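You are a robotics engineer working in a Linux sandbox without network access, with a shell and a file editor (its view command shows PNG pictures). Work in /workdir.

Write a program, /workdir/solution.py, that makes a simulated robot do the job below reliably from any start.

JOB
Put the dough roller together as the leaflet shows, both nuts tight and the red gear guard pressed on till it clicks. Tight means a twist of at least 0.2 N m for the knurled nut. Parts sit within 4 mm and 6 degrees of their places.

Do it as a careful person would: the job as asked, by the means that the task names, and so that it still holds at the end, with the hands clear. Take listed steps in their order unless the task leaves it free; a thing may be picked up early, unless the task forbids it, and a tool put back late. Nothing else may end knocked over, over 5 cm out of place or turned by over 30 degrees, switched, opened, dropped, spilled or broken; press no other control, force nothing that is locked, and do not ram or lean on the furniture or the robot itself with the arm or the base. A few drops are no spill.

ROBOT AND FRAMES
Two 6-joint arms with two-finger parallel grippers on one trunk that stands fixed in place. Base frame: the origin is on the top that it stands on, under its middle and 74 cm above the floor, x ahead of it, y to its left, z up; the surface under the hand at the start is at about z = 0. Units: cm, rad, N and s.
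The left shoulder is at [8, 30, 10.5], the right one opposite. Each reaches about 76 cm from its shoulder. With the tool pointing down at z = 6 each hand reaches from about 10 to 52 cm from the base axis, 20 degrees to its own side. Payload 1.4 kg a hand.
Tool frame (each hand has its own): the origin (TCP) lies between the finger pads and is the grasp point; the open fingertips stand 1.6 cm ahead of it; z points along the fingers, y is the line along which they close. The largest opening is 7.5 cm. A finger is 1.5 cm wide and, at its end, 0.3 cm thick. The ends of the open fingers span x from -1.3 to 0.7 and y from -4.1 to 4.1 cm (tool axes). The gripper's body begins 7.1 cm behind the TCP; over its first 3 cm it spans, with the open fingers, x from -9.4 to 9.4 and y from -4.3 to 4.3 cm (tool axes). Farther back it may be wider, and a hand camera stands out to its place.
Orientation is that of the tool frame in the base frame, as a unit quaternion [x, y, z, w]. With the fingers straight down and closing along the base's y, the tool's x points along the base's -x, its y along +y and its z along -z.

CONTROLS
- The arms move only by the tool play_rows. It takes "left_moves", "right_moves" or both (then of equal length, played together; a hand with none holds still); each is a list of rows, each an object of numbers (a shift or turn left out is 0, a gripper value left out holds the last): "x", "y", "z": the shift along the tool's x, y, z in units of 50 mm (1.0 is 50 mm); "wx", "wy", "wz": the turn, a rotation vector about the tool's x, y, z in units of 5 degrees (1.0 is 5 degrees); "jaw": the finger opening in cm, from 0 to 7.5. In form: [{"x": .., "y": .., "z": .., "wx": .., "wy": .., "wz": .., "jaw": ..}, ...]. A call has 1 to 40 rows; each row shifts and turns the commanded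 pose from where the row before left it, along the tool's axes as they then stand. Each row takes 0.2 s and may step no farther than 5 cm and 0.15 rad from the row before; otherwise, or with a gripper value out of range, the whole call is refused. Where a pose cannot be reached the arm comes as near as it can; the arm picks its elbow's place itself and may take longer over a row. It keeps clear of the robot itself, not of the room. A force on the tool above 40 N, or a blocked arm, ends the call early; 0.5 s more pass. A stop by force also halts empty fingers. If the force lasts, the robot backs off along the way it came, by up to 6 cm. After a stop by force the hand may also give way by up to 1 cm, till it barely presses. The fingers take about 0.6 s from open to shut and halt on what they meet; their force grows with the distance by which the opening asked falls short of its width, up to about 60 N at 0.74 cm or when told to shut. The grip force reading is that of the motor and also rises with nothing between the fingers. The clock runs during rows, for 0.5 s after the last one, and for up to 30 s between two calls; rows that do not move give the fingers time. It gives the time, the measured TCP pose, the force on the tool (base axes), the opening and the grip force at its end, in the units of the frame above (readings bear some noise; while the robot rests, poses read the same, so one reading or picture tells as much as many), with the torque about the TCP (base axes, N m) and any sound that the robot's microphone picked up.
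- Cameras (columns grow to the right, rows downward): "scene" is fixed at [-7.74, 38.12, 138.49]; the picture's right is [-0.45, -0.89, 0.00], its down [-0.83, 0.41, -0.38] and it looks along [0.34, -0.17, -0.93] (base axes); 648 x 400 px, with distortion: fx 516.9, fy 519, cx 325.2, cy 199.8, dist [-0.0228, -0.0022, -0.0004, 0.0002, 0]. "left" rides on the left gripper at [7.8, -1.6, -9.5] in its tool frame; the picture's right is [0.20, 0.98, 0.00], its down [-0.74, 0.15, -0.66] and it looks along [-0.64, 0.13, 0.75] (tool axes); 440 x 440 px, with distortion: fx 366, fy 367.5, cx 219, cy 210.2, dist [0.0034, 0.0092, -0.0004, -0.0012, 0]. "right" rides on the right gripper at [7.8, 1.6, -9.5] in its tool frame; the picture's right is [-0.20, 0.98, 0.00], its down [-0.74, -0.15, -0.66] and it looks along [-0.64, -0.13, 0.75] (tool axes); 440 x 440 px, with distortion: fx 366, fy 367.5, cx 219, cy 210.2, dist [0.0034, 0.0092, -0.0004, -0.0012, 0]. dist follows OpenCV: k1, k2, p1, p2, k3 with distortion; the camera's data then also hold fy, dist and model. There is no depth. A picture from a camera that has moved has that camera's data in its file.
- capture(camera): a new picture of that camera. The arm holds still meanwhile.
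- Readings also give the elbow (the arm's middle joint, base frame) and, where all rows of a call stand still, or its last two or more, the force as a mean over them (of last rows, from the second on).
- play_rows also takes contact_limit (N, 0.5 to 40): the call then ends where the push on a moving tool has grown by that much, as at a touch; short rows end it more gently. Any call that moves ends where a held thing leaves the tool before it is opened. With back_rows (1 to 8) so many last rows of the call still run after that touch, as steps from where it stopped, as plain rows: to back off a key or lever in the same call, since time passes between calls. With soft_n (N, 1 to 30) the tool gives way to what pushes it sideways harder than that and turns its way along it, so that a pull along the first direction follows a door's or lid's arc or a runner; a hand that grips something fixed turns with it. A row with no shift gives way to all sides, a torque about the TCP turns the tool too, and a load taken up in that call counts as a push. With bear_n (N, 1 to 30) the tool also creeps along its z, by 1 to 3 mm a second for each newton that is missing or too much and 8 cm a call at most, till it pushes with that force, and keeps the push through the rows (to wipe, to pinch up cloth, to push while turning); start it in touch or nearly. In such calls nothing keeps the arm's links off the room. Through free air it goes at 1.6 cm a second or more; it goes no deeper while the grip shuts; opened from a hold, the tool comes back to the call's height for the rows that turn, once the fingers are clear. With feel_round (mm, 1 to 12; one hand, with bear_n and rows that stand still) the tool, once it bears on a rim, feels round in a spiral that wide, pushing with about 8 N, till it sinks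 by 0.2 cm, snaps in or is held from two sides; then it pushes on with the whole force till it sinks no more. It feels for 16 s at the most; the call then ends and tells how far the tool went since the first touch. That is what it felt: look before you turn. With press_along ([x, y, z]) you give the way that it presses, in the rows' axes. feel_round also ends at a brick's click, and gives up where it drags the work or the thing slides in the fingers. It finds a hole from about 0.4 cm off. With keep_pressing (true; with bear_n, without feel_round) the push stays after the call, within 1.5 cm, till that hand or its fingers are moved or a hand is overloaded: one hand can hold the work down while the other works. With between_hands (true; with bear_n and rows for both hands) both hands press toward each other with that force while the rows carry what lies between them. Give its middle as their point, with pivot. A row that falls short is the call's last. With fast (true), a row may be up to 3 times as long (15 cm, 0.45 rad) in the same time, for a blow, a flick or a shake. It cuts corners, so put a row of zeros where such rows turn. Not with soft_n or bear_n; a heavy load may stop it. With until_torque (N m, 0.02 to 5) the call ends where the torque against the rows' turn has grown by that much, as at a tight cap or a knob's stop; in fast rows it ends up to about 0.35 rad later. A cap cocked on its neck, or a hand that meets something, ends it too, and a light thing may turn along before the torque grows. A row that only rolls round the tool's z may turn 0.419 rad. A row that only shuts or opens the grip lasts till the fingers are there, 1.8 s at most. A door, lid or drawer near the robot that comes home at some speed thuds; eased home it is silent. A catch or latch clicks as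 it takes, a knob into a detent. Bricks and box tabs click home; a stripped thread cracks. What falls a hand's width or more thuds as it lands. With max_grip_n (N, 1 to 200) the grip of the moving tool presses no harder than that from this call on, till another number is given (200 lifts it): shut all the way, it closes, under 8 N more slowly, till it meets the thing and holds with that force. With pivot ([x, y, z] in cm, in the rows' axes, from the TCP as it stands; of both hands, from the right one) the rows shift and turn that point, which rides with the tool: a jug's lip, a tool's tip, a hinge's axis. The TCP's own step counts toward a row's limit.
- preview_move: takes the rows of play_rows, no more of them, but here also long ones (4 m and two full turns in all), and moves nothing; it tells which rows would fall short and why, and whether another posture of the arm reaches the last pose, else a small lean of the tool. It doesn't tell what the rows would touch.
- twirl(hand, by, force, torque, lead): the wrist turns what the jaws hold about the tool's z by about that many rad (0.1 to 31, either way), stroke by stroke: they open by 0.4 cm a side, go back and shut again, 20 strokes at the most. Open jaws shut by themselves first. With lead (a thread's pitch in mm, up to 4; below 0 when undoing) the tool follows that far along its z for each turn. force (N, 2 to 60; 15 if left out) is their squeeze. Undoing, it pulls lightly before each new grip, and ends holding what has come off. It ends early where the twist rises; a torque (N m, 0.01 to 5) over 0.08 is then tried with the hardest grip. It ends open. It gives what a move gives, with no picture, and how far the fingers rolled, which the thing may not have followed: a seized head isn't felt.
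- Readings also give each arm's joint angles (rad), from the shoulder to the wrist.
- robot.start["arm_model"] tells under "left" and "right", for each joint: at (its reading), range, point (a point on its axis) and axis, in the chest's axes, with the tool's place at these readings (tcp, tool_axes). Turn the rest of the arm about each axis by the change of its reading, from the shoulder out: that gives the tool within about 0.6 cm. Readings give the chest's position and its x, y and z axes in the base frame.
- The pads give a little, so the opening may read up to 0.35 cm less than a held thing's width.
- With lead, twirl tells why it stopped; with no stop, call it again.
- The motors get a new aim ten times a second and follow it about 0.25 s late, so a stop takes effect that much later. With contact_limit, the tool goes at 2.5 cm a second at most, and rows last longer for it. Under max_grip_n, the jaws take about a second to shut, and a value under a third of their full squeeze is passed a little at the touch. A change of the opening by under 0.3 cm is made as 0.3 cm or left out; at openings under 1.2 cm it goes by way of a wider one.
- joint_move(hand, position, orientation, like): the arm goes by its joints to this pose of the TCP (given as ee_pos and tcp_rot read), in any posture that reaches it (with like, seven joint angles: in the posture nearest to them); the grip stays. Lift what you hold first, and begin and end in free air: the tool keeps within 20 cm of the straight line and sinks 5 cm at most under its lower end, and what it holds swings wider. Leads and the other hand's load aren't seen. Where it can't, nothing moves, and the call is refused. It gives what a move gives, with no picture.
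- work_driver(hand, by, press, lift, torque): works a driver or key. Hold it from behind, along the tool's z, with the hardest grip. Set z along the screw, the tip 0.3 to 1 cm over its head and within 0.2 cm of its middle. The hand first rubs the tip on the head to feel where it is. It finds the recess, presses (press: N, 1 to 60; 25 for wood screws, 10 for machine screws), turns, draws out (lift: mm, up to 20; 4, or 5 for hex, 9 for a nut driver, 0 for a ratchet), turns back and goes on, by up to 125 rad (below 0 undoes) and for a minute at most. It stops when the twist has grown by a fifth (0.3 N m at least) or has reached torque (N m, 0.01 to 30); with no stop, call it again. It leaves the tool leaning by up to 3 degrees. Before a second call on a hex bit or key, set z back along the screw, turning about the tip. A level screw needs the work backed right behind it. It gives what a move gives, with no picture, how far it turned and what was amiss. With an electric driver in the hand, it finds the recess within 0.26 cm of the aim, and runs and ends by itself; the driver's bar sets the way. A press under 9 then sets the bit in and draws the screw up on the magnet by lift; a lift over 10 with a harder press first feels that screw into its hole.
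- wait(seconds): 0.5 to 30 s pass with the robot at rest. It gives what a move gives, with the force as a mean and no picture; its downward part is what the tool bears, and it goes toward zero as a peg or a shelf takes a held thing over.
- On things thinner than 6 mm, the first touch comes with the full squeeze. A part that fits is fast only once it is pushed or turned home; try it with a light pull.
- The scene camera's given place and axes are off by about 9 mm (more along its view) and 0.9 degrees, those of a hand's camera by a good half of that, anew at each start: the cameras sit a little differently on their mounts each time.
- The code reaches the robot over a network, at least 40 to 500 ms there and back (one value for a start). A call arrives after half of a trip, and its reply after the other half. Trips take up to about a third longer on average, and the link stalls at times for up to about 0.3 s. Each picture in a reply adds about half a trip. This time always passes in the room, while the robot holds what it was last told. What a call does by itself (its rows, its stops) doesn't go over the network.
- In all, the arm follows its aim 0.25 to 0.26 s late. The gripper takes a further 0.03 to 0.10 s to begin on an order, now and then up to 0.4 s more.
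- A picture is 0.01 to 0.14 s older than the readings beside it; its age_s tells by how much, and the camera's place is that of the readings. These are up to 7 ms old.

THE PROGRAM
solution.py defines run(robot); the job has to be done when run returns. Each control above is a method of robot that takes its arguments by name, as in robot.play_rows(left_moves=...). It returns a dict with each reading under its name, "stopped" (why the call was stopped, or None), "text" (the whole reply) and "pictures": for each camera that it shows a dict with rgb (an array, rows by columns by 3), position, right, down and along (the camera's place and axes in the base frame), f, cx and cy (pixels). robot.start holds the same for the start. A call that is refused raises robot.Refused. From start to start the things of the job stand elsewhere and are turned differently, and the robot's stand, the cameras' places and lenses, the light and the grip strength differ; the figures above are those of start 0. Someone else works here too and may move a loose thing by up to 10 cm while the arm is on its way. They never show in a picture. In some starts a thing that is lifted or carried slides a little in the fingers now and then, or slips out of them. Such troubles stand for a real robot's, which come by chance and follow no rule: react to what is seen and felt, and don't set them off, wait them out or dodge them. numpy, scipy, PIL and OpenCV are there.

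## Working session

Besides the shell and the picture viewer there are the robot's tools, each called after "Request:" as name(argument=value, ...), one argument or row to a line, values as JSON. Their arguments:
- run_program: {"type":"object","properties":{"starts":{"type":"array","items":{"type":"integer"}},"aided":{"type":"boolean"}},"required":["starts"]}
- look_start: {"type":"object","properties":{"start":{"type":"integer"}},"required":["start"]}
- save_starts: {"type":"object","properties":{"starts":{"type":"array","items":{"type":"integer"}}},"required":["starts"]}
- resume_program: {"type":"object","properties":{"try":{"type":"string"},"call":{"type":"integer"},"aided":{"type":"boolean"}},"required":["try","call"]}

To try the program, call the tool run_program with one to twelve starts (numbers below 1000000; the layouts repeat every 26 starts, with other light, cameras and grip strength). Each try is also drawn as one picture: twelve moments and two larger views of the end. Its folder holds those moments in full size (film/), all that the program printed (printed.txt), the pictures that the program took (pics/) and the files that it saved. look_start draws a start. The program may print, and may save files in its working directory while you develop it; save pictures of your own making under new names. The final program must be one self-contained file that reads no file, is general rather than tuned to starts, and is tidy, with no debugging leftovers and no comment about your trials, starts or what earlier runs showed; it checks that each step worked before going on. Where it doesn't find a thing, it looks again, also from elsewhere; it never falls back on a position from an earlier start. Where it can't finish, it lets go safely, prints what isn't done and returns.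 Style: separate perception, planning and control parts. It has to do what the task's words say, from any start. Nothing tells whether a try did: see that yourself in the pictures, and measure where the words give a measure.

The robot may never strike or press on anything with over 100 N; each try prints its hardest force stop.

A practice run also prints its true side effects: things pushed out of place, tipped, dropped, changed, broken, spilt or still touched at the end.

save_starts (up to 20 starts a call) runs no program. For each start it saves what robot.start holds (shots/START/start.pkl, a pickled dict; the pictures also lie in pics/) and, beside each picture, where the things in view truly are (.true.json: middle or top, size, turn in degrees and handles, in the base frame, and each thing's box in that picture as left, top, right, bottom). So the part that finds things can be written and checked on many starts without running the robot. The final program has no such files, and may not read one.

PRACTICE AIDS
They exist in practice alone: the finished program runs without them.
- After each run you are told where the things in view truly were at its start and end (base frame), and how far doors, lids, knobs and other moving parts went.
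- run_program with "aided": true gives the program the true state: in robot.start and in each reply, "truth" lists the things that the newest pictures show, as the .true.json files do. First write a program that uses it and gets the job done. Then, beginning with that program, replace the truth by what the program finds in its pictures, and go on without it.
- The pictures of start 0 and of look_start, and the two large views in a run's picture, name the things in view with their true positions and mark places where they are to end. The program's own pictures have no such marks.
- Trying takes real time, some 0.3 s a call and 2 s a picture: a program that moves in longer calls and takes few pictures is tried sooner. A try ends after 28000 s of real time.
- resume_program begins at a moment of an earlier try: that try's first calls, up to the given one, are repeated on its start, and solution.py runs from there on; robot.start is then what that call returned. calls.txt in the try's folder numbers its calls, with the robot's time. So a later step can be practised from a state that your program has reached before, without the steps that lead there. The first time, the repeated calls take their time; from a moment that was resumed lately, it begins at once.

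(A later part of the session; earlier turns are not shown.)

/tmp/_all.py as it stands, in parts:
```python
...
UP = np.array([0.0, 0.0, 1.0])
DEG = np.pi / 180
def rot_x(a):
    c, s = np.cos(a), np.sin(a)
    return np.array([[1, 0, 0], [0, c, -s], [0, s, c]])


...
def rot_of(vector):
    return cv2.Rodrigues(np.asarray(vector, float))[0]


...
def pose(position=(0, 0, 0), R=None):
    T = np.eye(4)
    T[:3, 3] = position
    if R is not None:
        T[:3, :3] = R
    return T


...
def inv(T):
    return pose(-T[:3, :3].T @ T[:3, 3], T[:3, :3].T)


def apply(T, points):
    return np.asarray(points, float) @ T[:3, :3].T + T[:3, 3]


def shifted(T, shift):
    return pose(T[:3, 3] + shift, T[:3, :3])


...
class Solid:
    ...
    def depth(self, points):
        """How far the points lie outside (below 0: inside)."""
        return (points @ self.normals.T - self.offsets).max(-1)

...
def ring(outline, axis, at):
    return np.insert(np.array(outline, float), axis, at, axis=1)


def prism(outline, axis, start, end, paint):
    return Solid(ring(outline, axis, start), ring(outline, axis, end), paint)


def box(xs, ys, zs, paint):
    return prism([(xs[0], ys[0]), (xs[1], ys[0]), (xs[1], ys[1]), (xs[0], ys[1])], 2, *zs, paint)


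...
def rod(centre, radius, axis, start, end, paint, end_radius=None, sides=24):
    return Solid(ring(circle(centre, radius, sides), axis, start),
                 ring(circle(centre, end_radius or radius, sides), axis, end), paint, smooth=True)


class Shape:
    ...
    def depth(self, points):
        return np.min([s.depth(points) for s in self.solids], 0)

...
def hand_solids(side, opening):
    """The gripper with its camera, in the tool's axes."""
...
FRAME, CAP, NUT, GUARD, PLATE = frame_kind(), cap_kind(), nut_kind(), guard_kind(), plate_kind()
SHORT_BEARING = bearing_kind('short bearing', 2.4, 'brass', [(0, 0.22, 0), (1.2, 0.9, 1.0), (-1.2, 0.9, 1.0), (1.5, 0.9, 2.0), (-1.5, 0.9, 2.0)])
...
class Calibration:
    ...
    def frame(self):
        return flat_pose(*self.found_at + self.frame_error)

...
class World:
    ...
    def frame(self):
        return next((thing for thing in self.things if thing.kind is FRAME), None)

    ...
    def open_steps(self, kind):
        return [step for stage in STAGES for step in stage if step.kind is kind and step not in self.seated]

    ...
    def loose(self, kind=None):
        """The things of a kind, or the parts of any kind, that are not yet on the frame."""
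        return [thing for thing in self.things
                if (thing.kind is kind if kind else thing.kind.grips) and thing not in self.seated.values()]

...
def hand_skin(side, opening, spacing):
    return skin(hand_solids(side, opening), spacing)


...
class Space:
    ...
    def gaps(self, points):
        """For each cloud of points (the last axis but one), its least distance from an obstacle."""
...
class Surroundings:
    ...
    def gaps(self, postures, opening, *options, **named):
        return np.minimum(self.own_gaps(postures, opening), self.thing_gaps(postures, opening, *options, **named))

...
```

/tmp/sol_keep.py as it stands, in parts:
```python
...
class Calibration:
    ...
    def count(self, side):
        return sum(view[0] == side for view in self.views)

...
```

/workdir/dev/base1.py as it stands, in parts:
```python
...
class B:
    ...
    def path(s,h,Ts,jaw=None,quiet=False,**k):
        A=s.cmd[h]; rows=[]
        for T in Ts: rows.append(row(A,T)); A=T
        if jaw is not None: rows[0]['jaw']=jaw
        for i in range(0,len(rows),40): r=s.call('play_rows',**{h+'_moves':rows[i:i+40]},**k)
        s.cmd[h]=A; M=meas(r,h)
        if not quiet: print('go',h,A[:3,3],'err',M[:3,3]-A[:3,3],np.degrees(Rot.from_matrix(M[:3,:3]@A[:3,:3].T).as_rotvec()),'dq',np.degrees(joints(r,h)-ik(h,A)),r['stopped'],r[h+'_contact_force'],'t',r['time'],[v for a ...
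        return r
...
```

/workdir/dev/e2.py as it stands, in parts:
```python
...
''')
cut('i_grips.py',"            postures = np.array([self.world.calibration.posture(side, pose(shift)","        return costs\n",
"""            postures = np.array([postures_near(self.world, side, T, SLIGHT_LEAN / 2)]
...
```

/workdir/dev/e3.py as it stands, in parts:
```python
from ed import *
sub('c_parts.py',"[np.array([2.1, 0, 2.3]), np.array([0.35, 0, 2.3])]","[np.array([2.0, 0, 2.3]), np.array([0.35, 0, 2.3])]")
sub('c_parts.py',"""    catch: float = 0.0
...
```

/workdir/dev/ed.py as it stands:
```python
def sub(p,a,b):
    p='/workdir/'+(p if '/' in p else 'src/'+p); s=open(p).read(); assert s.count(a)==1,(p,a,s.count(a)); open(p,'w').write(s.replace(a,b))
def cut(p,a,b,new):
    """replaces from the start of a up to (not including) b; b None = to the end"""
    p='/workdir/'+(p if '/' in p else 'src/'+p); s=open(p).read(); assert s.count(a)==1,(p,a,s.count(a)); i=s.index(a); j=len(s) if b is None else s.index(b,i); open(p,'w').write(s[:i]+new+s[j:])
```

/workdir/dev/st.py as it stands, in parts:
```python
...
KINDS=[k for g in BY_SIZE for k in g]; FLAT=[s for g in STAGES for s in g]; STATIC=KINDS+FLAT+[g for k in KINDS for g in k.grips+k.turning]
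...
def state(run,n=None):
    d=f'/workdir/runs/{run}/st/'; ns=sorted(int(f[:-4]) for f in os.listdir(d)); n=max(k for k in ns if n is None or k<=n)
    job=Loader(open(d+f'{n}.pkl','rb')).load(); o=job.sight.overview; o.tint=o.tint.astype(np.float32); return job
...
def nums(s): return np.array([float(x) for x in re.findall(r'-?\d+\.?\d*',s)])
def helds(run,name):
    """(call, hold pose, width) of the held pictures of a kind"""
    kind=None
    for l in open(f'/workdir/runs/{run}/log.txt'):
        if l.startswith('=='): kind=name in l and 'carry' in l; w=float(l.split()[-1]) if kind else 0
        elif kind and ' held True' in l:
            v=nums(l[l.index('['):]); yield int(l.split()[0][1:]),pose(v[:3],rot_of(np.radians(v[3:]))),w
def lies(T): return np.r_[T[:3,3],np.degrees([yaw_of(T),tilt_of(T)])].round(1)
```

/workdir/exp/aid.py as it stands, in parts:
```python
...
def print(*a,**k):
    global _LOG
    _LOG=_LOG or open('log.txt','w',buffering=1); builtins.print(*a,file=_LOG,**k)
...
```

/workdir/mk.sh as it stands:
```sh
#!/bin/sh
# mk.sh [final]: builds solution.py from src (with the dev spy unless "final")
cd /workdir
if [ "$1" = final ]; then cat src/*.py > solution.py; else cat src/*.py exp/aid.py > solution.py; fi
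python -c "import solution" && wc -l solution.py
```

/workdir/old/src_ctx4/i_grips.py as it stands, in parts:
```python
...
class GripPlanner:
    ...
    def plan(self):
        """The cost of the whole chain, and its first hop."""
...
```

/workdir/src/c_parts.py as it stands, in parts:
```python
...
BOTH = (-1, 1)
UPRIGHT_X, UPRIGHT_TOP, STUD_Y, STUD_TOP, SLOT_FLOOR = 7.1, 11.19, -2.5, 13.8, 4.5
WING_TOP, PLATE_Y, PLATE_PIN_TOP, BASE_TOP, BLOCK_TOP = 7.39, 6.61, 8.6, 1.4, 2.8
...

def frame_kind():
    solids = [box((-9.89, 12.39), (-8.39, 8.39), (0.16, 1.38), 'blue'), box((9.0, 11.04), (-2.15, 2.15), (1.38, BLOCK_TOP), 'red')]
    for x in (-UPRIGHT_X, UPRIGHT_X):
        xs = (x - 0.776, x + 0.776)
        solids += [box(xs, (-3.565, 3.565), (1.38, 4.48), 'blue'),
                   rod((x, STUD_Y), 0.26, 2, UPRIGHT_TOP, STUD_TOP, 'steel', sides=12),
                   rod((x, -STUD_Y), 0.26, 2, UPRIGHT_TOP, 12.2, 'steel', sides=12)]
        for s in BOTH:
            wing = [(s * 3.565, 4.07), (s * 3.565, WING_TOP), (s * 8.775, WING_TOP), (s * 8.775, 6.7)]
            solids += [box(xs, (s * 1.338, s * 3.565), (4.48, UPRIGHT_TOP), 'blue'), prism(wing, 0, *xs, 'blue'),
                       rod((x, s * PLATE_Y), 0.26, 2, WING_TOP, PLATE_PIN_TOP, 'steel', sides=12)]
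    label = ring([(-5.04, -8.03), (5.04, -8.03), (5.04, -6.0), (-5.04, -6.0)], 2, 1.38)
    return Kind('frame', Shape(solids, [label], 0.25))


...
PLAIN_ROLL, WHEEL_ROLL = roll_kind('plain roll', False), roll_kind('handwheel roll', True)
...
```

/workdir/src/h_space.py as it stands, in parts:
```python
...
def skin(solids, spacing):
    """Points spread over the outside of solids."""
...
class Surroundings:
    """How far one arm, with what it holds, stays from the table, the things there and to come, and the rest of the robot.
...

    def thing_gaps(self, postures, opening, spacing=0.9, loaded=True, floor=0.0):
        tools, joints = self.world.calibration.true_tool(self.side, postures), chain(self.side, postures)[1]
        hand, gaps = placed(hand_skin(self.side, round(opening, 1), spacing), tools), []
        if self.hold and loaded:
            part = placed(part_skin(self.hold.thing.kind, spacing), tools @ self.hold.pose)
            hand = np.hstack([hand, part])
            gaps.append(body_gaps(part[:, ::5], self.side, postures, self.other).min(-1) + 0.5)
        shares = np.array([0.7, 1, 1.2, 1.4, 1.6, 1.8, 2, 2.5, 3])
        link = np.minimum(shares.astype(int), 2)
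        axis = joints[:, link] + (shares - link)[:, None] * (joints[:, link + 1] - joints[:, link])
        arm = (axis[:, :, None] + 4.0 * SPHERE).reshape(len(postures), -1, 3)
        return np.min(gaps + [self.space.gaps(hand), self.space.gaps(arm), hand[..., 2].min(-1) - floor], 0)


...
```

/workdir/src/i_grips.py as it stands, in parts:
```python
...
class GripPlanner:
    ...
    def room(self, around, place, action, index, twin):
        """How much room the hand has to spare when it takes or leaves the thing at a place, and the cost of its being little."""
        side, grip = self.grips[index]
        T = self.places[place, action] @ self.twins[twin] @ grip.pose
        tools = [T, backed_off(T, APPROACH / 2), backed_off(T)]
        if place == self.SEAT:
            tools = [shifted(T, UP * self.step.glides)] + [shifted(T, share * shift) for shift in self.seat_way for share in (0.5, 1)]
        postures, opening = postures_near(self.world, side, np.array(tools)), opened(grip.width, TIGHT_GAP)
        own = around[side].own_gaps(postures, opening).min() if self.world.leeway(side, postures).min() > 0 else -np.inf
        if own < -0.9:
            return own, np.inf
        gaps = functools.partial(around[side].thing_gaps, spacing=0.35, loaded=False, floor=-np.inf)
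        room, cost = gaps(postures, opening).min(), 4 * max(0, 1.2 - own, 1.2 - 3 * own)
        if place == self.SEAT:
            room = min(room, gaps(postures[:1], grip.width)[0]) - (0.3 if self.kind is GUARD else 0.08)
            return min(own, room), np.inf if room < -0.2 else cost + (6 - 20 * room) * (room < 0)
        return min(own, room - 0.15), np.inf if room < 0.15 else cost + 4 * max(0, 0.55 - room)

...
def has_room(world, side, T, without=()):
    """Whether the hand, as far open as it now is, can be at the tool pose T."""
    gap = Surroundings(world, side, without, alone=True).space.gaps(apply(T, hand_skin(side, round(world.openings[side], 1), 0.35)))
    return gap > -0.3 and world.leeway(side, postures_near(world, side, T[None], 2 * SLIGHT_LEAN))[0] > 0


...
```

View /tmp/m.png

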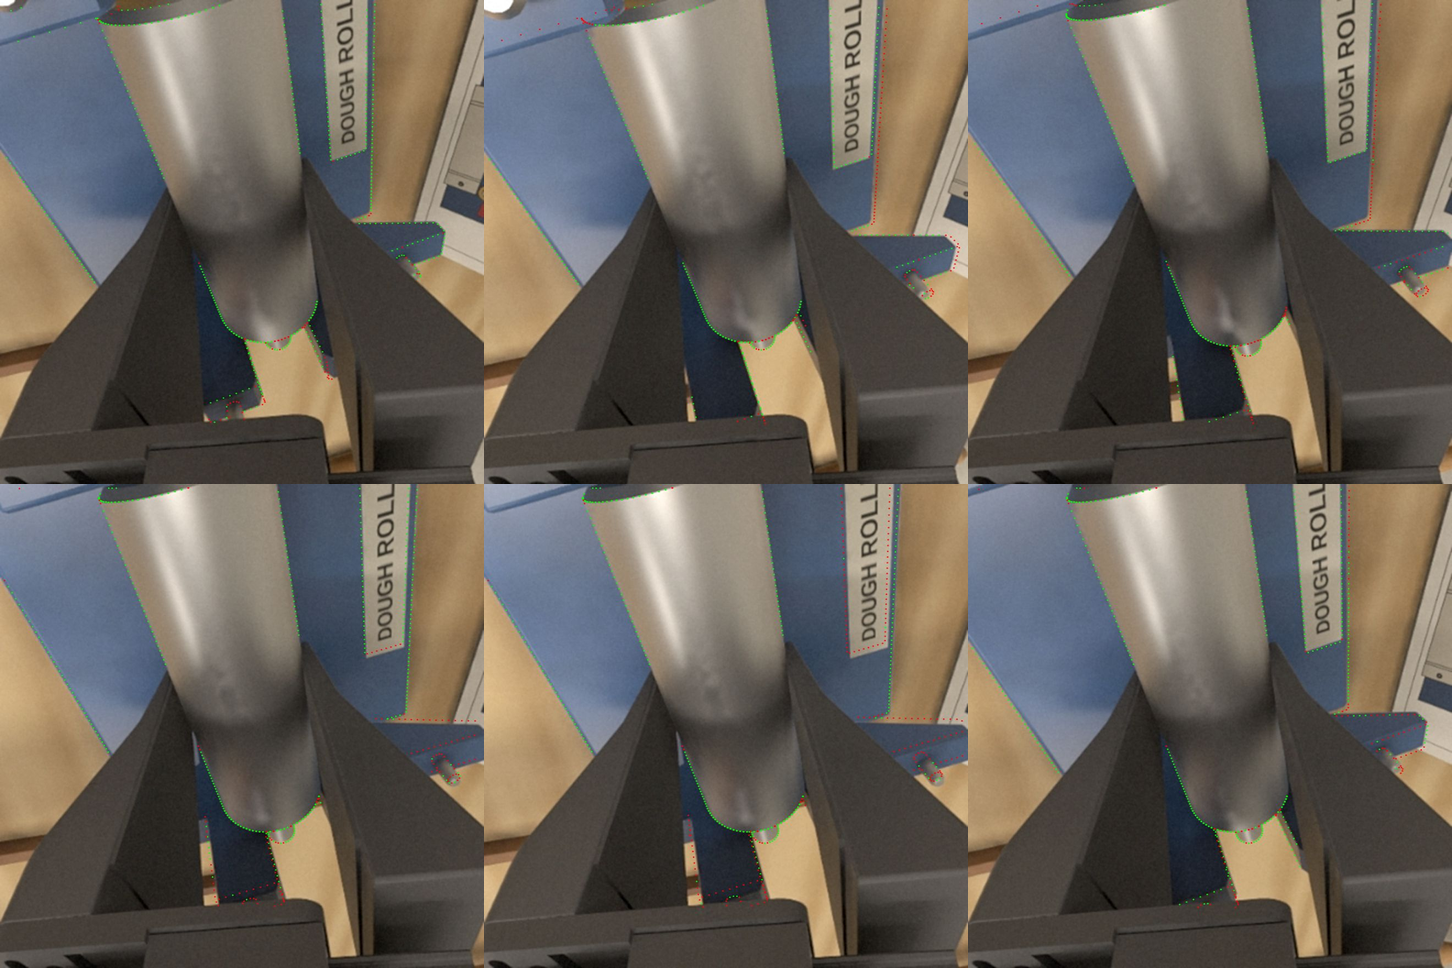

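```bash
cd /workdir && sed -n '/^def fingers/,/^def body_gaps/p' src/b_kinematics.py | head -80; sed -n '1,/^class Surroundings/p' src/h_space.py; sed -n '/def depth/,/+8p/p' src/a_geometry.py | head -8; grep -n -A4 "def depth" src/a_geometry.py | head -20
```

```text
def fingers(opening):
    solids = []
    for s in (-1, 1):
        rings = [ring([(x, s * (opening / 2 + y)) for x, y in ((x0, y0), (x1, y0), (x1, y1), (x0, y1))], 2, z)
                 for z, x0, x1, y0, y1 in FINGER_SECTIONS]
        solids += [Solid(low, high, 'hand') for low, high in zip(rings, rings[1:])]
    return Shape(solids, spacing=0.12)


def beam(start, end, half_width):
    """A box around the line between two points."""
    along = unit(np.array(end, float) - start)
    u = unit(np.cross(along, [0.01, 0.02, 1.0]))
    square = half_width * (circle((0, 0), 1.08, 8) @ [u, np.cross(along, u)])
    return Solid(start + square - along * half_width * 0.7, end + square + along * half_width * 0.7, 'arm')


def hand_solids(side, opening):
    """The gripper with its camera, in the tool's axes."""
    y = -1.6 * SIDES[side]
    wide = max(4.3, opening / 2 + 2.7)
    return fingers(round(opening, 1)).solids + [
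        box((-9.4, 0.7), (-4.3, 4.3), (-10.1, -6.3), 'hand'), rod((-4.4, 0), 3.4, 2, -20, -10.1, 'hand', sides=8),
        prism([(8.6, -8.5), (6.7, -10.1), (8.3, -12.0), (10.2, -10.4)], 1, y - 1.5, y + 1.5, 'hand'),
        beam(np.array([-2, 0, -13.5]), np.array([7, y, -11.2]), 1.0)
    ] + [box((-9.2, 0.7), (s * opening / 2, s * wide), (-7.1, -5.5), 'hand') for s in BOTH]


def arm_solids(side, q, opening):
    T, joints = chain(side, q)
    plane = rot_z(-SIDES[side] * q[0])
    bend = joints[1] + plane @ rot_y(q[1] + q[2] - np.pi / 2) @ (FOREARM * UP)
    motor = joints[3] + plane @ rot_y(q[1:4].sum() - np.pi) @ [6.0, 0, 0]
    line = [*joints[:2], bend, *joints[2:], motor]
    links = [beam(a, b, width) for a, b, width in zip(line, line[1:], (4.2, 5.2, 4.2, 3.6, 3.4))]
    return links + [solid.moved(T) for solid in hand_solids(side, opening)]


FEET = Shape([box((2.5, 9.5), (y - 9.95, y + 9.95), (0, 0.2), 'arm') for y in (-30, 30)] + [rod((0, 0), 5.0, 2, 0, 4, 'arm')], spacing=0.5)
COLUMNS = [rod(shoulder(side)[:2], 4.8, 2, 0, 14, 'arm', sides=12) for side in SIDES]
MAST = [beam(4 * UP, np.array([-16, 0, 56]), 3.0), beam(np.array([-16, 0, 56]), np.array([-9, 0, 72]), 3.0),
        box((-16, -5), (-6, 6), (62, 75), 'arm')]


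@functools.lru_cache(200)
def hand_balls(side, opening):
    """The hand as a cluster of balls (x, y, z, radius), which is how the robot keeps it clear of itself."""
    tip, front, back = np.array([[0.2, 0, 1.15, 0.4], [0.15, 1.85, -6.3, 0.9], [-8.5, 1.45, -6.3, 1.3]]) + [0, opening / 2, 0, 0]
    half = np.vstack([np.linspace(tip, front, 6), np.linspace(tip, back, 8)[1:], np.linspace(front, back, 5)[1:-1],
                      np.linspace([-6.65, 0.8, -8.45, 3.25], [-0.45, 3.8, -8.35, 0.7], 4)])
    camera = np.vstack([np.linspace([0.7, -1, -13.6, 0.6], [8.5, -1.85, -11.6, 1.75], 5), [8.1, -1.75, -10.2, 1.25]])
    return np.vstack([half, half * [1, -1, 1, 1], camera * [1, SIDES[side], 1, 1], np.linspace([-4.4, 0, -11, 3.2], [-4.1, 0, -17, 3.5], 3)])


def capsule_gaps(points, start, end, radius, end_radius=None):
    along = end - start
    share = np.clip(((points - start) * along).sum(-1) / (along * along).sum(-1), 0, 1)
    return np.linalg.norm(points - start - share[..., None] * along, axis=-1) - radius - share * ((end_radius or radius) - radius)


def body_gaps(points, side, postures, other):


# ======================================================================================
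# Planning: free space and paths
# ======================================================================================

def skin(solids, spacing):
    """Points spread over the outside of solids."""
    points = []
    for solid in solids:
        low, high = solid.low, solid.high
        ahead_low, ahead_high = np.roll(low, -1, 0), np.roll(high, -1, 0)
        patches = list(zip(low, ahead_low, high, ahead_high))
        for end in (low, high):
            patches += [(a, b, end.mean(0), end.mean(0)) for a, b in zip(end, np.roll(end, -1, 0))]
        for a, b, c, d in patches:
            u, v = (np.linspace(0, 1, int(np.linalg.norm(e) / spacing * 2) + 2) for e in (b - a, c - a))
            u, v = u[:, None, None], v[None, :, None]
            points.append(((a + u * (b - a)) * (1 - v) + (c + u * (d - c)) * v).reshape(-1, 3))
    points = np.vstack(points)
    points = points[np.min([solid.depth(points) for solid in solids], 0) > -0.05]
    outermost = np.argsort(-np.linalg.norm(points - points.mean(0), axis=1), kind='stable')
    first = np.unique(np.floor(points[outermost] / spacing), axis=0, return_index=True)[1]
    return np.vstack([points[outermost[first]]] + [solid.corners for solid in solids if not solid.smooth])


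@functools.lru_cache(200)
def hand_skin(side, opening, spacing):
    return skin(hand_solids(side, opening), spacing)


@functools.lru_cache(2)
def hand_outline(side):
    """The outermost corners of the hand behind its fingers."""
    corners = np.vstack([solid.corners for solid in hand_solids(side, 4.0)])
    corners = corners[corners[:, 2] < -2]
    return corners[ConvexHull(corners).vertices]


@functools.lru_cache(50)
def part_skin(kind, spacing):
    return skin(kind.shape.solids, spacing)


class Space:
    """Obstacles, as groups of solids, and how far points stay from them."""

    FAR = 3.0

    def __init__(self, groups):
        self.groups = []
        for solids in groups:
            bounds = np.array([[solid.corners.min(0), solid.corners.max(0)] for solid in solids]) + [[-self.FAR], [self.FAR]]
            self.groups.append((bounds[:, 0].min(0), bounds[:, 1].max(0), list(zip(solids, bounds))))

    def gaps(self, points):
        """For each cloud of points (the last axis but one), its least distance from an obstacle."""
        flat = points.reshape(-1, 3)
        gap, low, high = np.full(len(flat), self.FAR), flat.min(0), flat.max(0)
        for group_low, group_high, members in self.groups:
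            if (group_low < high).all() and (group_high > low).all():
                near = np.flatnonzero(((flat > group_low) & (flat < group_high)).all(1))
                some = flat[near]
                for solid, (solid_low, solid_high) in members if len(near) else ():
                    inside = ((some > solid_low) & (some < solid_high)).all(1)
                    gap[near[inside]] = np.minimum(gap[near[inside]], solid.depth(some[inside]))
        return gap.reshape(points.shape[:-1]).min(-1)


def placed(points, poses):
    """A cloud of points at each of several poses."""
    poses = np.asarray(poses)
    return points @ np.swapaxes(poses[..., :3, :3], -1, -2) + poses[..., None, :3, 3]


SPHERE = unit(np.array([v for v in itertools.product((-1, 0, 1), repeat=3) if np.abs(v).sum() in (1, 3)], float))


class Surroundings:
    def depth(self, points):
        """How far the points lie outside (below 0: inside)."""
        return (points @ self.normals.T - self.offsets).max(-1)

    def entry(self, eye, rays):
        """The multiple of each ray at which it enters, or infinity."""
        gap = self.offsets - self.normals @ eye
        rate = rays @ self.normals.T
135:    def depth(self, points):
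136-        """How far the points lie outside (below 0: inside)."""
137-        return (points @ self.normals.T - self.offsets).max(-1)
138-
139-    def entry(self, eye, rays):
--
222:    def depth(self, points):
223-        return np.min([s.depth(points) for s in self.solids], 0)
224-
225-    def cast(self, eye, rays):
226-        """For each ray from the eye, the multiple at which it meets the body, and which solid it meets."""
```

```bash
cd /workdir/dev && cat > _e.py <<'E'
from ed import *
sub('c_parts.py','''def frame_kind():''','''PIN_RADIUS = 0.26
PINS = [(x, y, low, high) for x in (-UPRIGHT_X, UPRIGHT_X) for y, low, high in (
    (STUD_Y, UPRIGHT_TOP, STUD_TOP), (-STUD_Y, UPRIGHT_TOP, 12.2), (PLATE_Y, WING_TOP, PLATE_PIN_TOP), (-PLATE_Y, WING_TOP, PLATE_PIN_TOP))]


def frame_kind():''')
cut('c_parts.py',"        solids += [box(xs, (-3.565, 3.565), (1.38, 4.48), 'blue'),","    label = ring(",'''        solids.append(box(xs, (-3.565, 3.565), (1.38, 4.48), 'blue'))
        for s in BOTH:
            wing = [(s * 3.565, 4.07), (s * 3.565, WING_TOP), (s * 8.775, WING_TOP), (s * 8.775, 6.7)]
            solids += [box(xs, (s * 1.338, s * 3.565), (4.48, UPRIGHT_TOP), 'blue'), prism(wing, 0, *xs, 'blue')]
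    solids += [rod((x, y), PIN_RADIUS, 2, low, high, 'steel', sides=12) for x, y, low, high in PINS]
''')
sub('h_space.py','''    def thing_gaps(self''','''    def pin_gap(self, T, opening):
        """How far the hand at the tool pose T stays from the frame's pins, which are thin enough to slip through its skin."""
        axes = [(x, y, z) for x, y, low, high in PINS for z in np.linspace(low, high - PIN_RADIUS, 6)]
        points = apply(inv(T) @ self.world.frame.pose, axes)
        return min(solid.depth(points).min() for solid in hand_solids(self.side, opening)) - PIN_RADIUS

    def thing_gaps(self''')
E
python _e.py; cat > _t.py <<'E'
from st import *
import glob
for run in sorted(os.path.basename(d) for d in glob.glob('/workdir/runs/035_*')):
    L=open(f'/workdir/runs/{run}/log.txt').read().split('\n== ')
    for sec in L[1:]:
        head=sec.split('\n')[0]
        if ' final ' not in head: continue
        job=state(run,int(head.split()[0][1:])); w=job.world
        kind=next(k for k in KINDS if ' carry '+k.name in head); goal=nums(head[head.index(' to '):head.index(' grip')]); g=nums(head[head.index(' grip'):]); side='left' if ' left ' in head else 'right'
        step=min(w.open_steps(kind),key=lambda s:np.linalg.norm(w.seat(s)[:3,3]-goal[:3]))
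        seat=min((w.seat(step)@t for t in kind.twins),key=lambda T:abs((lies(T)[3]-goal[3]+180)%360-180)+abs(lies(T)[4]-goal[4])+np.linalg.norm(T[:3,3]-goal[:3]))
        S=Surroundings(w,side,[],True); grip=pose(g[:3],rot_of(np.radians(g[3:6])))
        H=[nums(l[l.index('['):]) for l in sec.split('\n') if ' held True' in l]; H=[inv(pose(v[:3],rot_of(np.radians(v[3:])))) for v in H]
        if kind in(PLAIN_ROLL,WHEEL_ROLL) and goal[4]>5:
            a=[min(S.pin_gap(w.seat(step)@pose(R=rot_x(s*goal[4]*DEG))@G,g[6]) for G in [grip]) for s in BOTH]; seat=w.seat(step)@pose(R=rot_x(BOTH[np.argmax(a)]*goal[4]*DEG))
        r=[S.pin_gap(seat@grip,o) for o in (g[6],g[6]+.8)]+[min([S.pin_gap(shifted(seat,.25*UP)@G,g[6]) for G in H],default=9)]
        if min(r)<0.15: print(run[4:],head.split()[0],kind.name,g[:6],np.round(r,2),'taps',sec.count(' tap'),re.findall('Setback.*',sec)[:1])
E
python _t.py
```

```text
start43 #55 short bearing [   0.    -0.2    1.9 -122.   122.    10.7] [ 0.06  0.06 -0.35] taps 16 ['Setback: the short bearing does not go in']
start48 #36 short bearing [   0.    -0.2    1.9 -122.   122.    10.7] [0.06 0.06 9.  ] taps 0 ['Setback: the short bearing is not where the hand expects it']
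start48 #43 short bearing [  0.    0.2   1.9 122.  122.  -10.7] [ 0.06  0.06 -0.06] taps 6 []
start51 #14 short bearing [   0.    -0.2    1.9 -122.   122.    10.7] [0.06 0.06 0.13] taps 3 []
start51 #41 short bearing [   0.    -0.2    1.9 -122.   122.    10.7] [ 0.06  0.06 -0.05] taps 2 []
start52 #14 short bearing [   0.    -0.2    1.9 -122.   122.    10.7] [-0.52 -0.52 -0.04] taps 2 []
start68 #14 short bearing [   0.    -0.2    1.9 -122.   122.    10.7] [0.06 0.06 0.01] taps 1 []
start68 #36 short bearing [   0.    -0.2    1.9 -122.   122.    10.7] [0.06 0.06 0.02] taps 1 []
start75 #64 plain roll [  0.2   0.    0.7 179.3   0.  -15.7] [ 0.43  0.43 -0.63] taps 17 ['Setback: the plain roll does not go in']
start76 #14 short bearing [   0.    -0.2    1.9 -122.   122.    10.7] [ 0.06  0.06 -0.08] taps 3 []
start76 #78 short bearing [   0.    -0.2    1.9 -122.   122.    10.7] [-0.52 -0.52 -0.17] taps 3 []
```

```bash
cd /workdir/dev && cat > _e.py <<'E'
from ed import *
sub('i_grips.py','''            room = min(room, gaps(postures[:1], grip.width)[0]) - (0.3 if self.kind is GUARD else 0.08)
''','''            room = min(room, gaps(postures[:1], grip.width)[0], around[side].pin_gap(tools[0], opening) + 0.05)
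            room -= 0.3 if self.kind is GUARD else 0.08
''')
sub('i_grips.py','''    gap = Surroundings(world, side, without, alone=True).space.gaps(apply(T, hand_skin(side, round(world.openings[side], 1), 0.35)))
    return gap > -0.3 and world''','''    around, opening = Surroundings(world, side, without, alone=True), round(world.openings[side], 1)
    gap = min(around.space.gaps(apply(T, hand_skin(side, opening, 0.35))), around.pin_gap(T, opening) - 0.05)
    return gap > -0.3 and world''')
E
python _e.py; cd ..; ./mk.sh; cat > dev/_t.py <<'E'
from st import *
job=state('035_start83'); w=job.world
hop=job.plan(w.loose(PLATE)); print(hop.cost,hop.final)
job=state('035_start68',14); w=job.world
hop=job.plan(w.loose(SHORT_BEARING)); print(hop.cost,hop.final,hop.grip.pose[:3,3])
E
cd dev; python _t.py
```

```text
2851 solution.py
24.93063920350761 False
3.3791528404727558 True [0.   0.13 1.86]
```

Request:
run_program(
  starts=[109,73,79,61,102,101,69,86,55],
)

```text
start 109: the program ran to its end; ended at 2624 s after 1254 calls; force stops 0; side effects: none; picture: runs/036_start109/film.png
truly, at the start (base frame, cm): roller frame middle [56.4, 17.0, 6.9], turned 92.0 degrees; short bearing middle [35.5, 21.1, 1.2], turned 67.0 degrees; tall bearing middle [52.9, -1.5, 2.1], turned -175.0 degrees; bearing cap middle [18.2, 19.9, 0.6], turned -157.0 degrees; short bearing middle [28.9, 6.2, 1.2], turned 177.0 degrees; tall bearing middle [33.0, -29.5, 2.1], turned -87.0 degrees; bearing cap middle [16.7, 3.0, 0.6], turned -9.0 degrees; plain roll middle [38.2, 38.6, 4.6], turned -79.0 degrees; handwheel roll middle [46.7, 42.5, 4.6], turned -79.0 degrees; feed plate middle [24.7, -28.4, 0.9], turned 92.0 degrees; feed plate middle [50.2, -18.1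, 1.6], turned 106.0 degrees; knurled nut middle [24.2, 17.0, 0.9], turned -66.0 degrees; knurled nut middle [37.9, 63.5, 0.9], turned 98.0 degrees; gear guard middle [26.3, 42.1, 6.0], turned -179.0 degrees; roll rest middle [42.6, 40.5, 2.4], turned -79.0 degrees; plate rest middle [39.2, -14.2, 0.6], turned -66.0 degrees
truly, at the end (base frame, cm): roller frame middle [56.4, 16.9, 6.9], turned 92.0 degrees; short bearing middle [56.7, 8.6, 5.7], turned 92.0 degrees; tall bearing middle [56.7, 8.6, 9.0], turned -88.0 degrees; bearing cap middle [56.8, 8.5, 11.8], turned -88.0 degrees; short bearing middle [56.1, 22.8, 5.7], turned -87.0 degrees; tall bearing middle [56.1, 22.8, 9.0], turned 92.0 degrees; bearing cap middle [56.3, 22.9, 11.8], turned 92.0 degrees; plain roll middle [56.4, 16.7, 6.1], turned 93.0 degrees; handwheel roll middle [56.4, 14.4, 10.3], turned 92.0 degrees; feed plate middle [49.8, 15.5, 8.3], turned -88.0 degrees; feed plate middle [63.1, 15.8, 8.3], turned -88.0 degrees; knurled nut middle [58.7, 22.9, 13.2], turned -101.0 degrees; knurled nut middle [59.2, 8.7, 13.2], turned 4.0 degrees; gear guard middle [56.1, 25.8, 7.4], turned 92.0 degrees; roll rest middle [41.6, 40.2, 2.4], turned -79.0 degrees

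start 73: the program ran to its end; ended at 2014 s after 781 calls; force stops 0; side effects: none; picture: runs/036_start73/film.png
truly, at the start (base frame, cm): roller frame middle [29.5, 5.1, 6.9], turned -33.0 degrees; short bearing middle [49.0, 0.4, 1.2], turned 172.0 degrees; tall bearing middle [34.1, -46.6, 2.1], turned 151.0 degrees; bearing cap middle [23.2, -15.8, 0.6], turned -175.0 degrees; short bearing middle [23.0, -23.6, 1.2], turned 123.0 degrees; tall bearing middle [13.4, -34.3, 2.1], turned 5.0 degrees; plain roll middle [36.6, 30.9, 4.6], turned -88.0 degrees; handwheel roll middle [45.5, 33.4, 4.6], turned -88.0 degrees; feed plate middle [31.2, -22.7, 2.1], turned -76.0 degrees; feed plate middle [52.8, -29.2, 1.7], turned -67.0 degrees; knurled nut middle [54.6, 11.6, 0.9], turned 48.0 degrees; knurled nut middle [22.6, 23.9, 0.9], turned 73.0 degrees; gear guard middle [35.6, 47.6, 6.0], turned 32.0 degrees; roll rest middle [41.2, 32.1, 2.4], turned -88.0 degrees; plate rest middle [54.0, -20.5, 0.6], turned -111.0 degrees; rolling pin middle [66.6, -53.0, 2.8], turned 0.0 degrees
truly, at the end (base frame, cm): roller frame middle [29.5, 5.1, 6.9], turned -33.0 degrees; tall bearing middle [22.5, 9.7, 9.0], turned 147.0 degrees; bearing cap middle [22.7, 9.7, 11.8], turned 147.0 degrees; bearing cap middle [34.4, 1.8, 11.8], turned 147.0 degrees; plain roll middle [29.2, 5.3, 6.1], turned -33.0 degrees; handwheel roll middle [27.5, 6.4, 10.3], turned -33.0 degrees; feed plate middle [25.0, 0.3, 8.3], turned -33.0 degrees; feed plate middle [32.2, 11.2, 8.3], turned -33.0 degrees; knurled nut middle [33.0, -0.2, 13.2], turned -18.0 degrees; knurled nut middle [21.2, 7.6, 13.2], turned -76.0 degrees; gear guard middle [37.0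, 0.2, 7.4], turned -34.0 degrees; roll rest middle [41.2, 32.1, 2.4], turned -88.0 degrees

start 79: the program ran to its end; ended at 1263 s after 512 calls; force stops 0; side effects: none; picture: runs/036_start79/film.png
truly, at the start (base frame, cm): roller frame middle [35.3, 24.2, 6.9], turned -148.0 degrees; short bearing middle [34.5, -21.0, 1.2], turned -126.0 degrees; tall bearing middle [17.6, 3.5, 2.1], turned 130.0 degrees; bearing cap middle [21.5, -14.3, 0.6], turned -113.0 degrees; short bearing middle [16.0, 26.2, 1.2], turned 20.0 degrees; tall bearing middle [37.4, 1.7, 2.1], turned 155.0 degrees; bearing cap middle [56.5, 22.8, 0.6], turned 153.0 degrees; plain roll middle [44.3, 49.0, 4.6], turned -64.0 degrees; handwheel roll middle [51.4, 55.0, 4.6], turned -64.0 degrees; feed plate middle [49.5, -0.3, 2.1], turned -62.0 degrees; feed plate middle [62.5, 3.9, 1.8], turned -3.0 degrees; knurled nut middle [30.8, 43.5, 0.9], turned -49.0 degrees; knurled nut middle [13.1, 44.3, 0.9], turned -159.0 degrees; gear guard middle [20.8, 52.5, 6.0], turned -166.0 degrees; roll rest middle [48.0, 52.0, 2.4], turned -64.0 degrees; rolling pin middle [66.6, -33.0, 2.8], turned 0.0 degrees
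truly, at the end (base frame, cm): roller frame middle [35.3, 24.2, 6.9], turned -148.0 degrees; bearing cap middle [30.3, 21.1, 11.8], turned -148.0 degrees; short bearing middle [42.4, 28.6, 5.7], turned -148.0 degrees; tall bearing middle [42.4, 28.6, 9.0], turned -148.0 degrees; bearing cap middle [42.4, 28.5, 11.8], turned 33.0 degrees; plain roll middle [35.5, 24.4, 6.1], turned -148.0 degrees; handwheel roll middle [37.3, 25.3, 10.3], turned -148.0 degrees; feed plate middle [39.8, 19.2, 8.3], turned -148.0 degrees; feed plate middle [32.8, 30.3, 8.3], turned 32.0 degrees; knurled nut middle [41.0, 30.7, 13.2], turned -114.0 degrees; knurled nut middle [29.0, 23.2, 13.2], turned 170.0 degrees; gear guard middle [27.7, 19.4, 7.4], turned -148.0 degrees; roll rest middle [47.2, 51.6, 2.4], turned -64.0 degrees

start 61: the program ran to its end; ended at 1273 s after 569 calls; force stops 0; side effects: none; picture: runs/036_start61/film.png
truly, at the start (base frame, cm): roller frame middle [22.8, -18.9, 6.9], turned 95.0 degrees; short bearing middle [21.8, -38.7, 1.2], turned 112.0 degrees; tall bearing middle [39.4, -19.9, 2.1], turned 152.0 degrees; bearing cap middle [27.8, -38.2, 0.6], turned 2.0 degrees; short bearing middle [10.5, -43.2, 1.2], turned -66.0 degrees; tall bearing middle [17.8, -50.8, 2.1], turned -8.0 degrees; bearing cap middle [42.7, -54.8, 0.6], turned -165.0 degrees; plain roll middle [34.5, 11.3, 4.6], turned -68.0 degrees; handwheel roll middle [42.0, 16.8, 4.6], turned -68.0 degrees; feed plate middle [41.2, -43.3, 1.8], turned 66.0 degrees; feed plate middle [54.2, -29.9, 0.9], turned 179.0 degrees; knurled nut middle [27.2, -1.3, 0.9], turned 87.0 degrees; knurled nut middle [45.5, -18.5, 0.9], turned -77.0 degrees; gear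 guard middle [13.3, 14.1, 6.0], turned -102.0 degrees; roll rest middle [38.3, 14.0, 2.4], turned -68.0 degrees; plate rest middle [50.1, -43.3, 0.6], turned -113.0 degrees
truly, at the end (base frame, cm): roller frame middle [22.8, -18.9, 6.9], turned 95.0 degrees; bearing cap middle [22.3, -13.0, 11.8], turned 95.0 degrees; tall bearing middle [23.5, -27.2, 9.0], turned 94.0 degrees; bearing cap middle [23.6, -27.3, 11.8], turned -86.0 degrees; plain roll middle [23.0, -19.2, 6.1], turned 95.0 degrees; handwheel roll middle [23.1, -21.2, 10.3], turned 94.0 degrees; feed plate middle [29.5, -19.7, 8.3], turned 95.0 degrees; feed plate middle [16.4, -20.7, 8.3], turned 95.0 degrees; knurled nut middle [24.9, -12.9, 13.2], turned 110.0 degrees; knurled nut middle [26.0, -27.0, 13.2], turned -95.0 degrees; gear guard middle [22.1, -10.0, 7.4], turned 94.0 degrees; plate rest middle [50.1, -43.3, 0.6], turned -113.0 degrees

start 102: the program ran to its end; ended at 1456 s after 593 calls; force stops 0; side effects: none; picture: runs/036_start102/film.png
truly, at the start (base frame, cm): roller frame middle [22.9, 5.9, 6.9], turned 59.0 degrees; short bearing middle [14.6, -31.5, 1.2], turned 132.0 degrees; tall bearing middle [31.9, -24.5, 2.1], turned 103.0 degrees; bearing cap middle [10.5, -11.2, 0.6], turned -82.0 degrees; short bearing middle [50.1, -11.2, 1.2], turned -18.0 degrees; tall bearing middle [66.4, -18.2, 2.1], turned -59.0 degrees; bearing cap middle [34.4, -31.4, 0.6], turned -91.0 degrees; plain roll middle [44.8, 22.8, 4.6], turned -103.0 degrees; handwheel roll middle [54.1, 23.0, 4.6], turned -103.0 degrees; feed plate middle [54.4, 5.3, 0.9], turned 3.0 degrees; feed plate middle [47.6, -32.1, 1.7], turned 95.0 degrees; knurled nut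 middle [25.2, 24.3, 0.9], turned 47.0 degrees; knurled nut middle [27.0, 30.9, 0.9], turned -54.0 degrees; gear guard middle [27.5, 44.1, 6.0], turned -95.0 degrees; plate rest middle [43.5, -23.0, 0.6], turned -88.0 degrees; roll rest middle [49.5, 22.8, 2.4], turned -103.0 degrees
truly, at the end (base frame, cm): roller frame middle [22.9, 5.9, 6.9], turned 59.0 degrees; tall bearing middle [18.6, -1.3, 9.0], turned 59.0 degrees; bearing cap middle [26.0, 10.9, 11.8], turned 59.0 degrees; tall bearing middle [26.0, 10.9, 9.0], turned 59.0 degrees; bearing cap middle [18.6, -1.2, 11.8], turned -121.0 degrees; handwheel roll middle [21.6, 3.7, 10.3], turned 58.0 degrees; feed plate middle [27.9, 1.4, 8.3], turned 59.0 degrees; feed plate middle [16.7, 8.3, 8.3], turned -121.0 degrees; knurled nut middle [20.7, -2.5, 13.2], turned -43.0 degrees; knurled nut middle [28.1, 9.6, 13.2], turned -112.0 degrees; gear guard middle [27.5, 13.5, 7.4], turned 59.0 degrees

start 101: the program ran to its end; ended at 1530 s after 728 calls; force stops 0; side effects: none; picture: runs/036_start101/film.png
truly, at the start (base frame, cm): roller frame middle [53.2, -19.1, 6.9], turned 101.0 degrees; short bearing middle [59.0, -40.9, 1.2], turned -84.0 degrees; tall bearing middle [30.4, -44.4, 2.1], turned 71.0 degrees; bearing cap middle [22.3, -12.1, 0.6], turned 117.0 degrees; short bearing middle [37.6, -31.2, 1.2], turned 126.0 degrees; bearing cap middle [17.6, -62.3, 0.6], turned 149.0 degrees; plain roll middle [42.1, 10.3, 4.6], turned -59.0 degrees; handwheel roll middle [48.7, 16.9, 4.6], turned -59.0 degrees; feed plate middle [30.1, -19.9, 0.9], turned -179.0 degrees; feed plate middle [41.6, -52.7, 0.9], turned -177.0 degrees; knurled nut middle [21.7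, 25.9, 0.9], turned 165.0 degrees; knurled nut middle [29.3, 4.7, 0.9], turned 156.0 degrees; gear guard middle [19.9, 7.8, 6.0], turned 164.0 degrees; plate rest middle [44.6, -40.0, 0.6], turned -90.0 degrees; roll rest middle [45.5, 13.6, 2.4], turned -59.0 degrees; leaflet middle [76.5, -10.8, 13.3], turned -88.0 degrees
truly, at the end (base frame, cm): roller frame middle [53.2, -19.1, 6.9], turned 101.0 degrees; tall bearing middle [54.8, -27.3, 9.0], turned 101.0 degrees; bearing cap middle [52.0, -13.3, 11.8], turned 101.0 degrees; bearing cap middle [54.8, -27.2, 11.8], turned -79.0 degrees; plain roll middle [53.4, -19.4, 6.1], turned 101.0 degrees; handwheel roll middle [53.8, -21.3, 10.3], turned 101.0 degrees; feed plate middle [60.0, -19.0, 8.3], turned 101.0 degrees; feed plate middle [46.9, -21.5, 8.3], turned -79.0 degrees; knurled nut middle [54.5, -12.8, 13.2], turned 105.0 degrees; knurled nut middle [57.2, -26.8, 13.2], turned 72.0 degrees; gear guard middle [51.5, -10.3, 7.4], turned 101.0 degrees; plate rest middle [44.6, -40.0, 0.6], turned -90.0 degrees

start 69: the program ran to its end; ended at 1207 s after 547 calls; force stops 0; side effects: none; picture: runs/036_start69/film.png
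truly, at the start (base frame, cm): roller frame middle [32.9, 33.4, 6.9], turned -92.0 degrees; short bearing middle [41.8, 1.0, 1.2], turned -162.0 degrees; tall bearing middle [20.2, 33.2, 2.1], turned -78.0 degrees; bearing cap middle [18.7, 9.2, 0.6], turned -179.0 degrees; short bearing middle [40.4, 18.0, 1.2], turned -111.0 degrees; tall bearing middle [48.1, 0.8, 2.1], turned -61.0 degrees; bearing cap middle [20.1, -11.3, 0.6], turned 136.0 degrees; plain roll middle [29.0, 67.5, 4.6], turned -97.0 degrees; handwheel roll middle [38.2, 68.7, 4.6], turned -97.0 degrees; feed plate middle [32.8, 10.1, 0.9], turned 91.0 degrees; feed plate middle [50.6, 26.5, 0.9], turned -67.0 degrees; knurled nut middle [39.7, 48.8, 0.9], turned 123.0 degrees; knurled nut middle [48.8, 45.4, 0.9], turned 108.0 degrees; gear guard middle [11.2, 63.8, 6.0], turned 106.0 degrees; plate rest middle [44.6, 10.0, 0.6], turned -90.0 degrees; rolling pin middle [66.6, -23.0, 2.8], turned 0.0 degrees
truly, at the end (base frame, cm): roller frame middle [32.9, 33.3, 6.9], turned -92.0 degrees; bearing cap middle [33.2, 41.7, 11.8], turned -92.0 degrees; bearing cap middle [32.6, 27.6, 11.8], turned -92.0 degrees; plain roll middle [32.9, 33.6, 6.1], turned -92.0 degrees; handwheel roll middle [33.0, 35.6, 10.3], turned -92.0 degrees; feed plate middle [39.6, 34.4, 8.3], turned 88.0 degrees; feed plate middle [26.4, 34.9, 8.3], turned 88.0 degrees; knurled nut middle [30.7, 41.8, 13.2], turned 11.0 degrees; knurled nut middle [30.2, 27.6, 13.2], turned 16.0 degrees; gear guard middle [32.6, 24.5, 7.4], turned -92.0 degrees; roll rest middle [33.3, 67.8, 2.4], turned -97.0 degrees

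start 86: the program ran to its end; ended at 1350 s after 572 calls; force stops 0; side effects: none; picture: runs/036_start86/film.png
truly, at the start (base frame, cm): roller frame middle [19.7, 5.0, 6.9], turned 5.0 degrees; short bearing middle [60.9, -7.4, 1.2], turned -40.0 degrees; tall bearing middle [31.2, -16.5, 2.1], turned 163.0 degrees; bearing cap middle [30.3, -23.7, 0.6], turned -85.0 degrees; short bearing middle [17.1, -13.0, 1.2], turned 172.0 degrees; tall bearing middle [41.2, -32.1, 2.1], turned 16.0 degrees; bearing cap middle [50.4, 3.6, 0.6], turned -152.0 degrees; plain roll middle [36.4, 32.4, 4.6], turned -56.0 degrees; handwheel roll middle [42.6, 39.3, 4.6], turned -56.0 degrees; feed plate middle [53.9, 5.9, 1.5], turned -73.0 degrees; feed plate middle [44.2, -17.1, 2.1], turned -50.0 degrees; knurled nut middle [40.1, 7.1, 0.9], turned 150.0 degrees; knurled nut middle [38.9, 15.3, 0.9], turned -45.0 degrees; gear guard middle [22.7, 29.1, 6.0], turned 148.0 degrees; roll rest middle [39.6, 35.8, 2.4], turned -56.0 degrees; plate rest middle [45.9, -20.6, 0.6], turned -90.0 degrees
truly, at the end (base frame, cm): roller frame middle [19.7, 5.0, 6.9], turned 5.0 degrees; tall bearing middle [25.6, 5.5, 9.0], turned -175.0 degrees; bearing cap middle [11.4, 4.2, 11.8], turned 6.0 degrees; bearing cap middle [25.5, 5.4, 11.8], turned -175.0 degrees; handwheel roll middle [17.3, 4.8, 10.3], turned 5.0 degrees; feed plate middle [19.0, -1.7, 8.3], turned -175.0 degrees; feed plate middle [17.9, 11.5, 8.3], turned 6.0 degrees; knurled nut middle [25.7, 3.0, 13.2], turned 101.0 degrees; knurled nut middle [11.6, 1.8, 13.2], turned 177.0 degrees; gear guard middle [28.6, 5.8, 7.4], turned 5.0 degrees; roll rest middle [39.6, 35.8, 2.4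], turned -56.0 degrees

start 55: the program ran to its end; ended at 1378 s after 586 calls; force stops 0; side effects: none; picture: runs/036_start55/film.png
truly, at the start (base frame, cm): roller frame middle [29.1, 38.1, 6.9], turned -89.0 degrees; short bearing middle [10.3, 45.5, 1.2], turned -170.0 degrees; tall bearing middle [5.6, 15.6, 2.1], turned -82.0 degrees; bearing cap middle [26.9, 1.5, 0.6], turned 131.0 degrees; short bearing middle [11.3, 21.7, 1.2], turned -155.0 degrees; tall bearing middle [11.0, -2.8, 2.1], turned 135.0 degrees; bearing cap middle [35.3, -9.5, 0.6], turned 52.0 degrees; plain roll middle [34.9, 63.7, 4.6], turned -82.0 degrees; handwheel roll middle [43.5, 67.1, 4.6], turned -82.0 degrees; feed plate middle [50.2, 9.4, 2.0], turned 31.0 degrees; feed plate middle [48.0, 29.5, 0.9], turned 64.0 degrees; knurled nut middle [22.0, 69.6, 0.9], turned -155.0 degrees; knurled nut middle [12.0, 55.5, 0.9], turned -93.0 degrees; gear guard middle [27.4, 68.1, 6.0], turned -171.0 degrees; rolling pin middle [61.6, -23.0, 2.8], turned 0.0 degrees; plate rest middle [44.8, 7.1, 0.6], turned -82.0 degrees
truly, at the end (base frame, cm): roller frame middle [29.1, 38.1, 6.9], turned -89.0 degrees; tall bearing middle [29.0, 46.5, 9.0], turned -89.0 degrees; bearing cap middle [29.2, 32.2, 11.8], turned -89.0 degrees; tall bearing middle [29.3, 32.3, 9.0], turned -89.0 degrees; bearing cap middle [28.9, 46.4, 11.8], turned 91.0 degrees; plain roll middle [29.1, 38.3, 6.1], turned -89.0 degrees; handwheel roll middle [29.2, 40.7, 10.3], turned -89.0 degrees; feed plate middle [22.6, 39.2, 8.3], turned 91.0 degrees; feed plate middle [35.8, 39.5, 8.3], turned 91.0 degrees; knurled nut middle [26.8, 32.2, 13.2], turned -114.0 degrees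; knurled nut middle [26.5, 46.3, 13.2], turned 150.0 degrees; gear guard middle [29.3, 29.2, 7.4], turned -89.0 degrees; roll rest middle [38.6, 64.5, 2.4], turned -82.0 degrees
```

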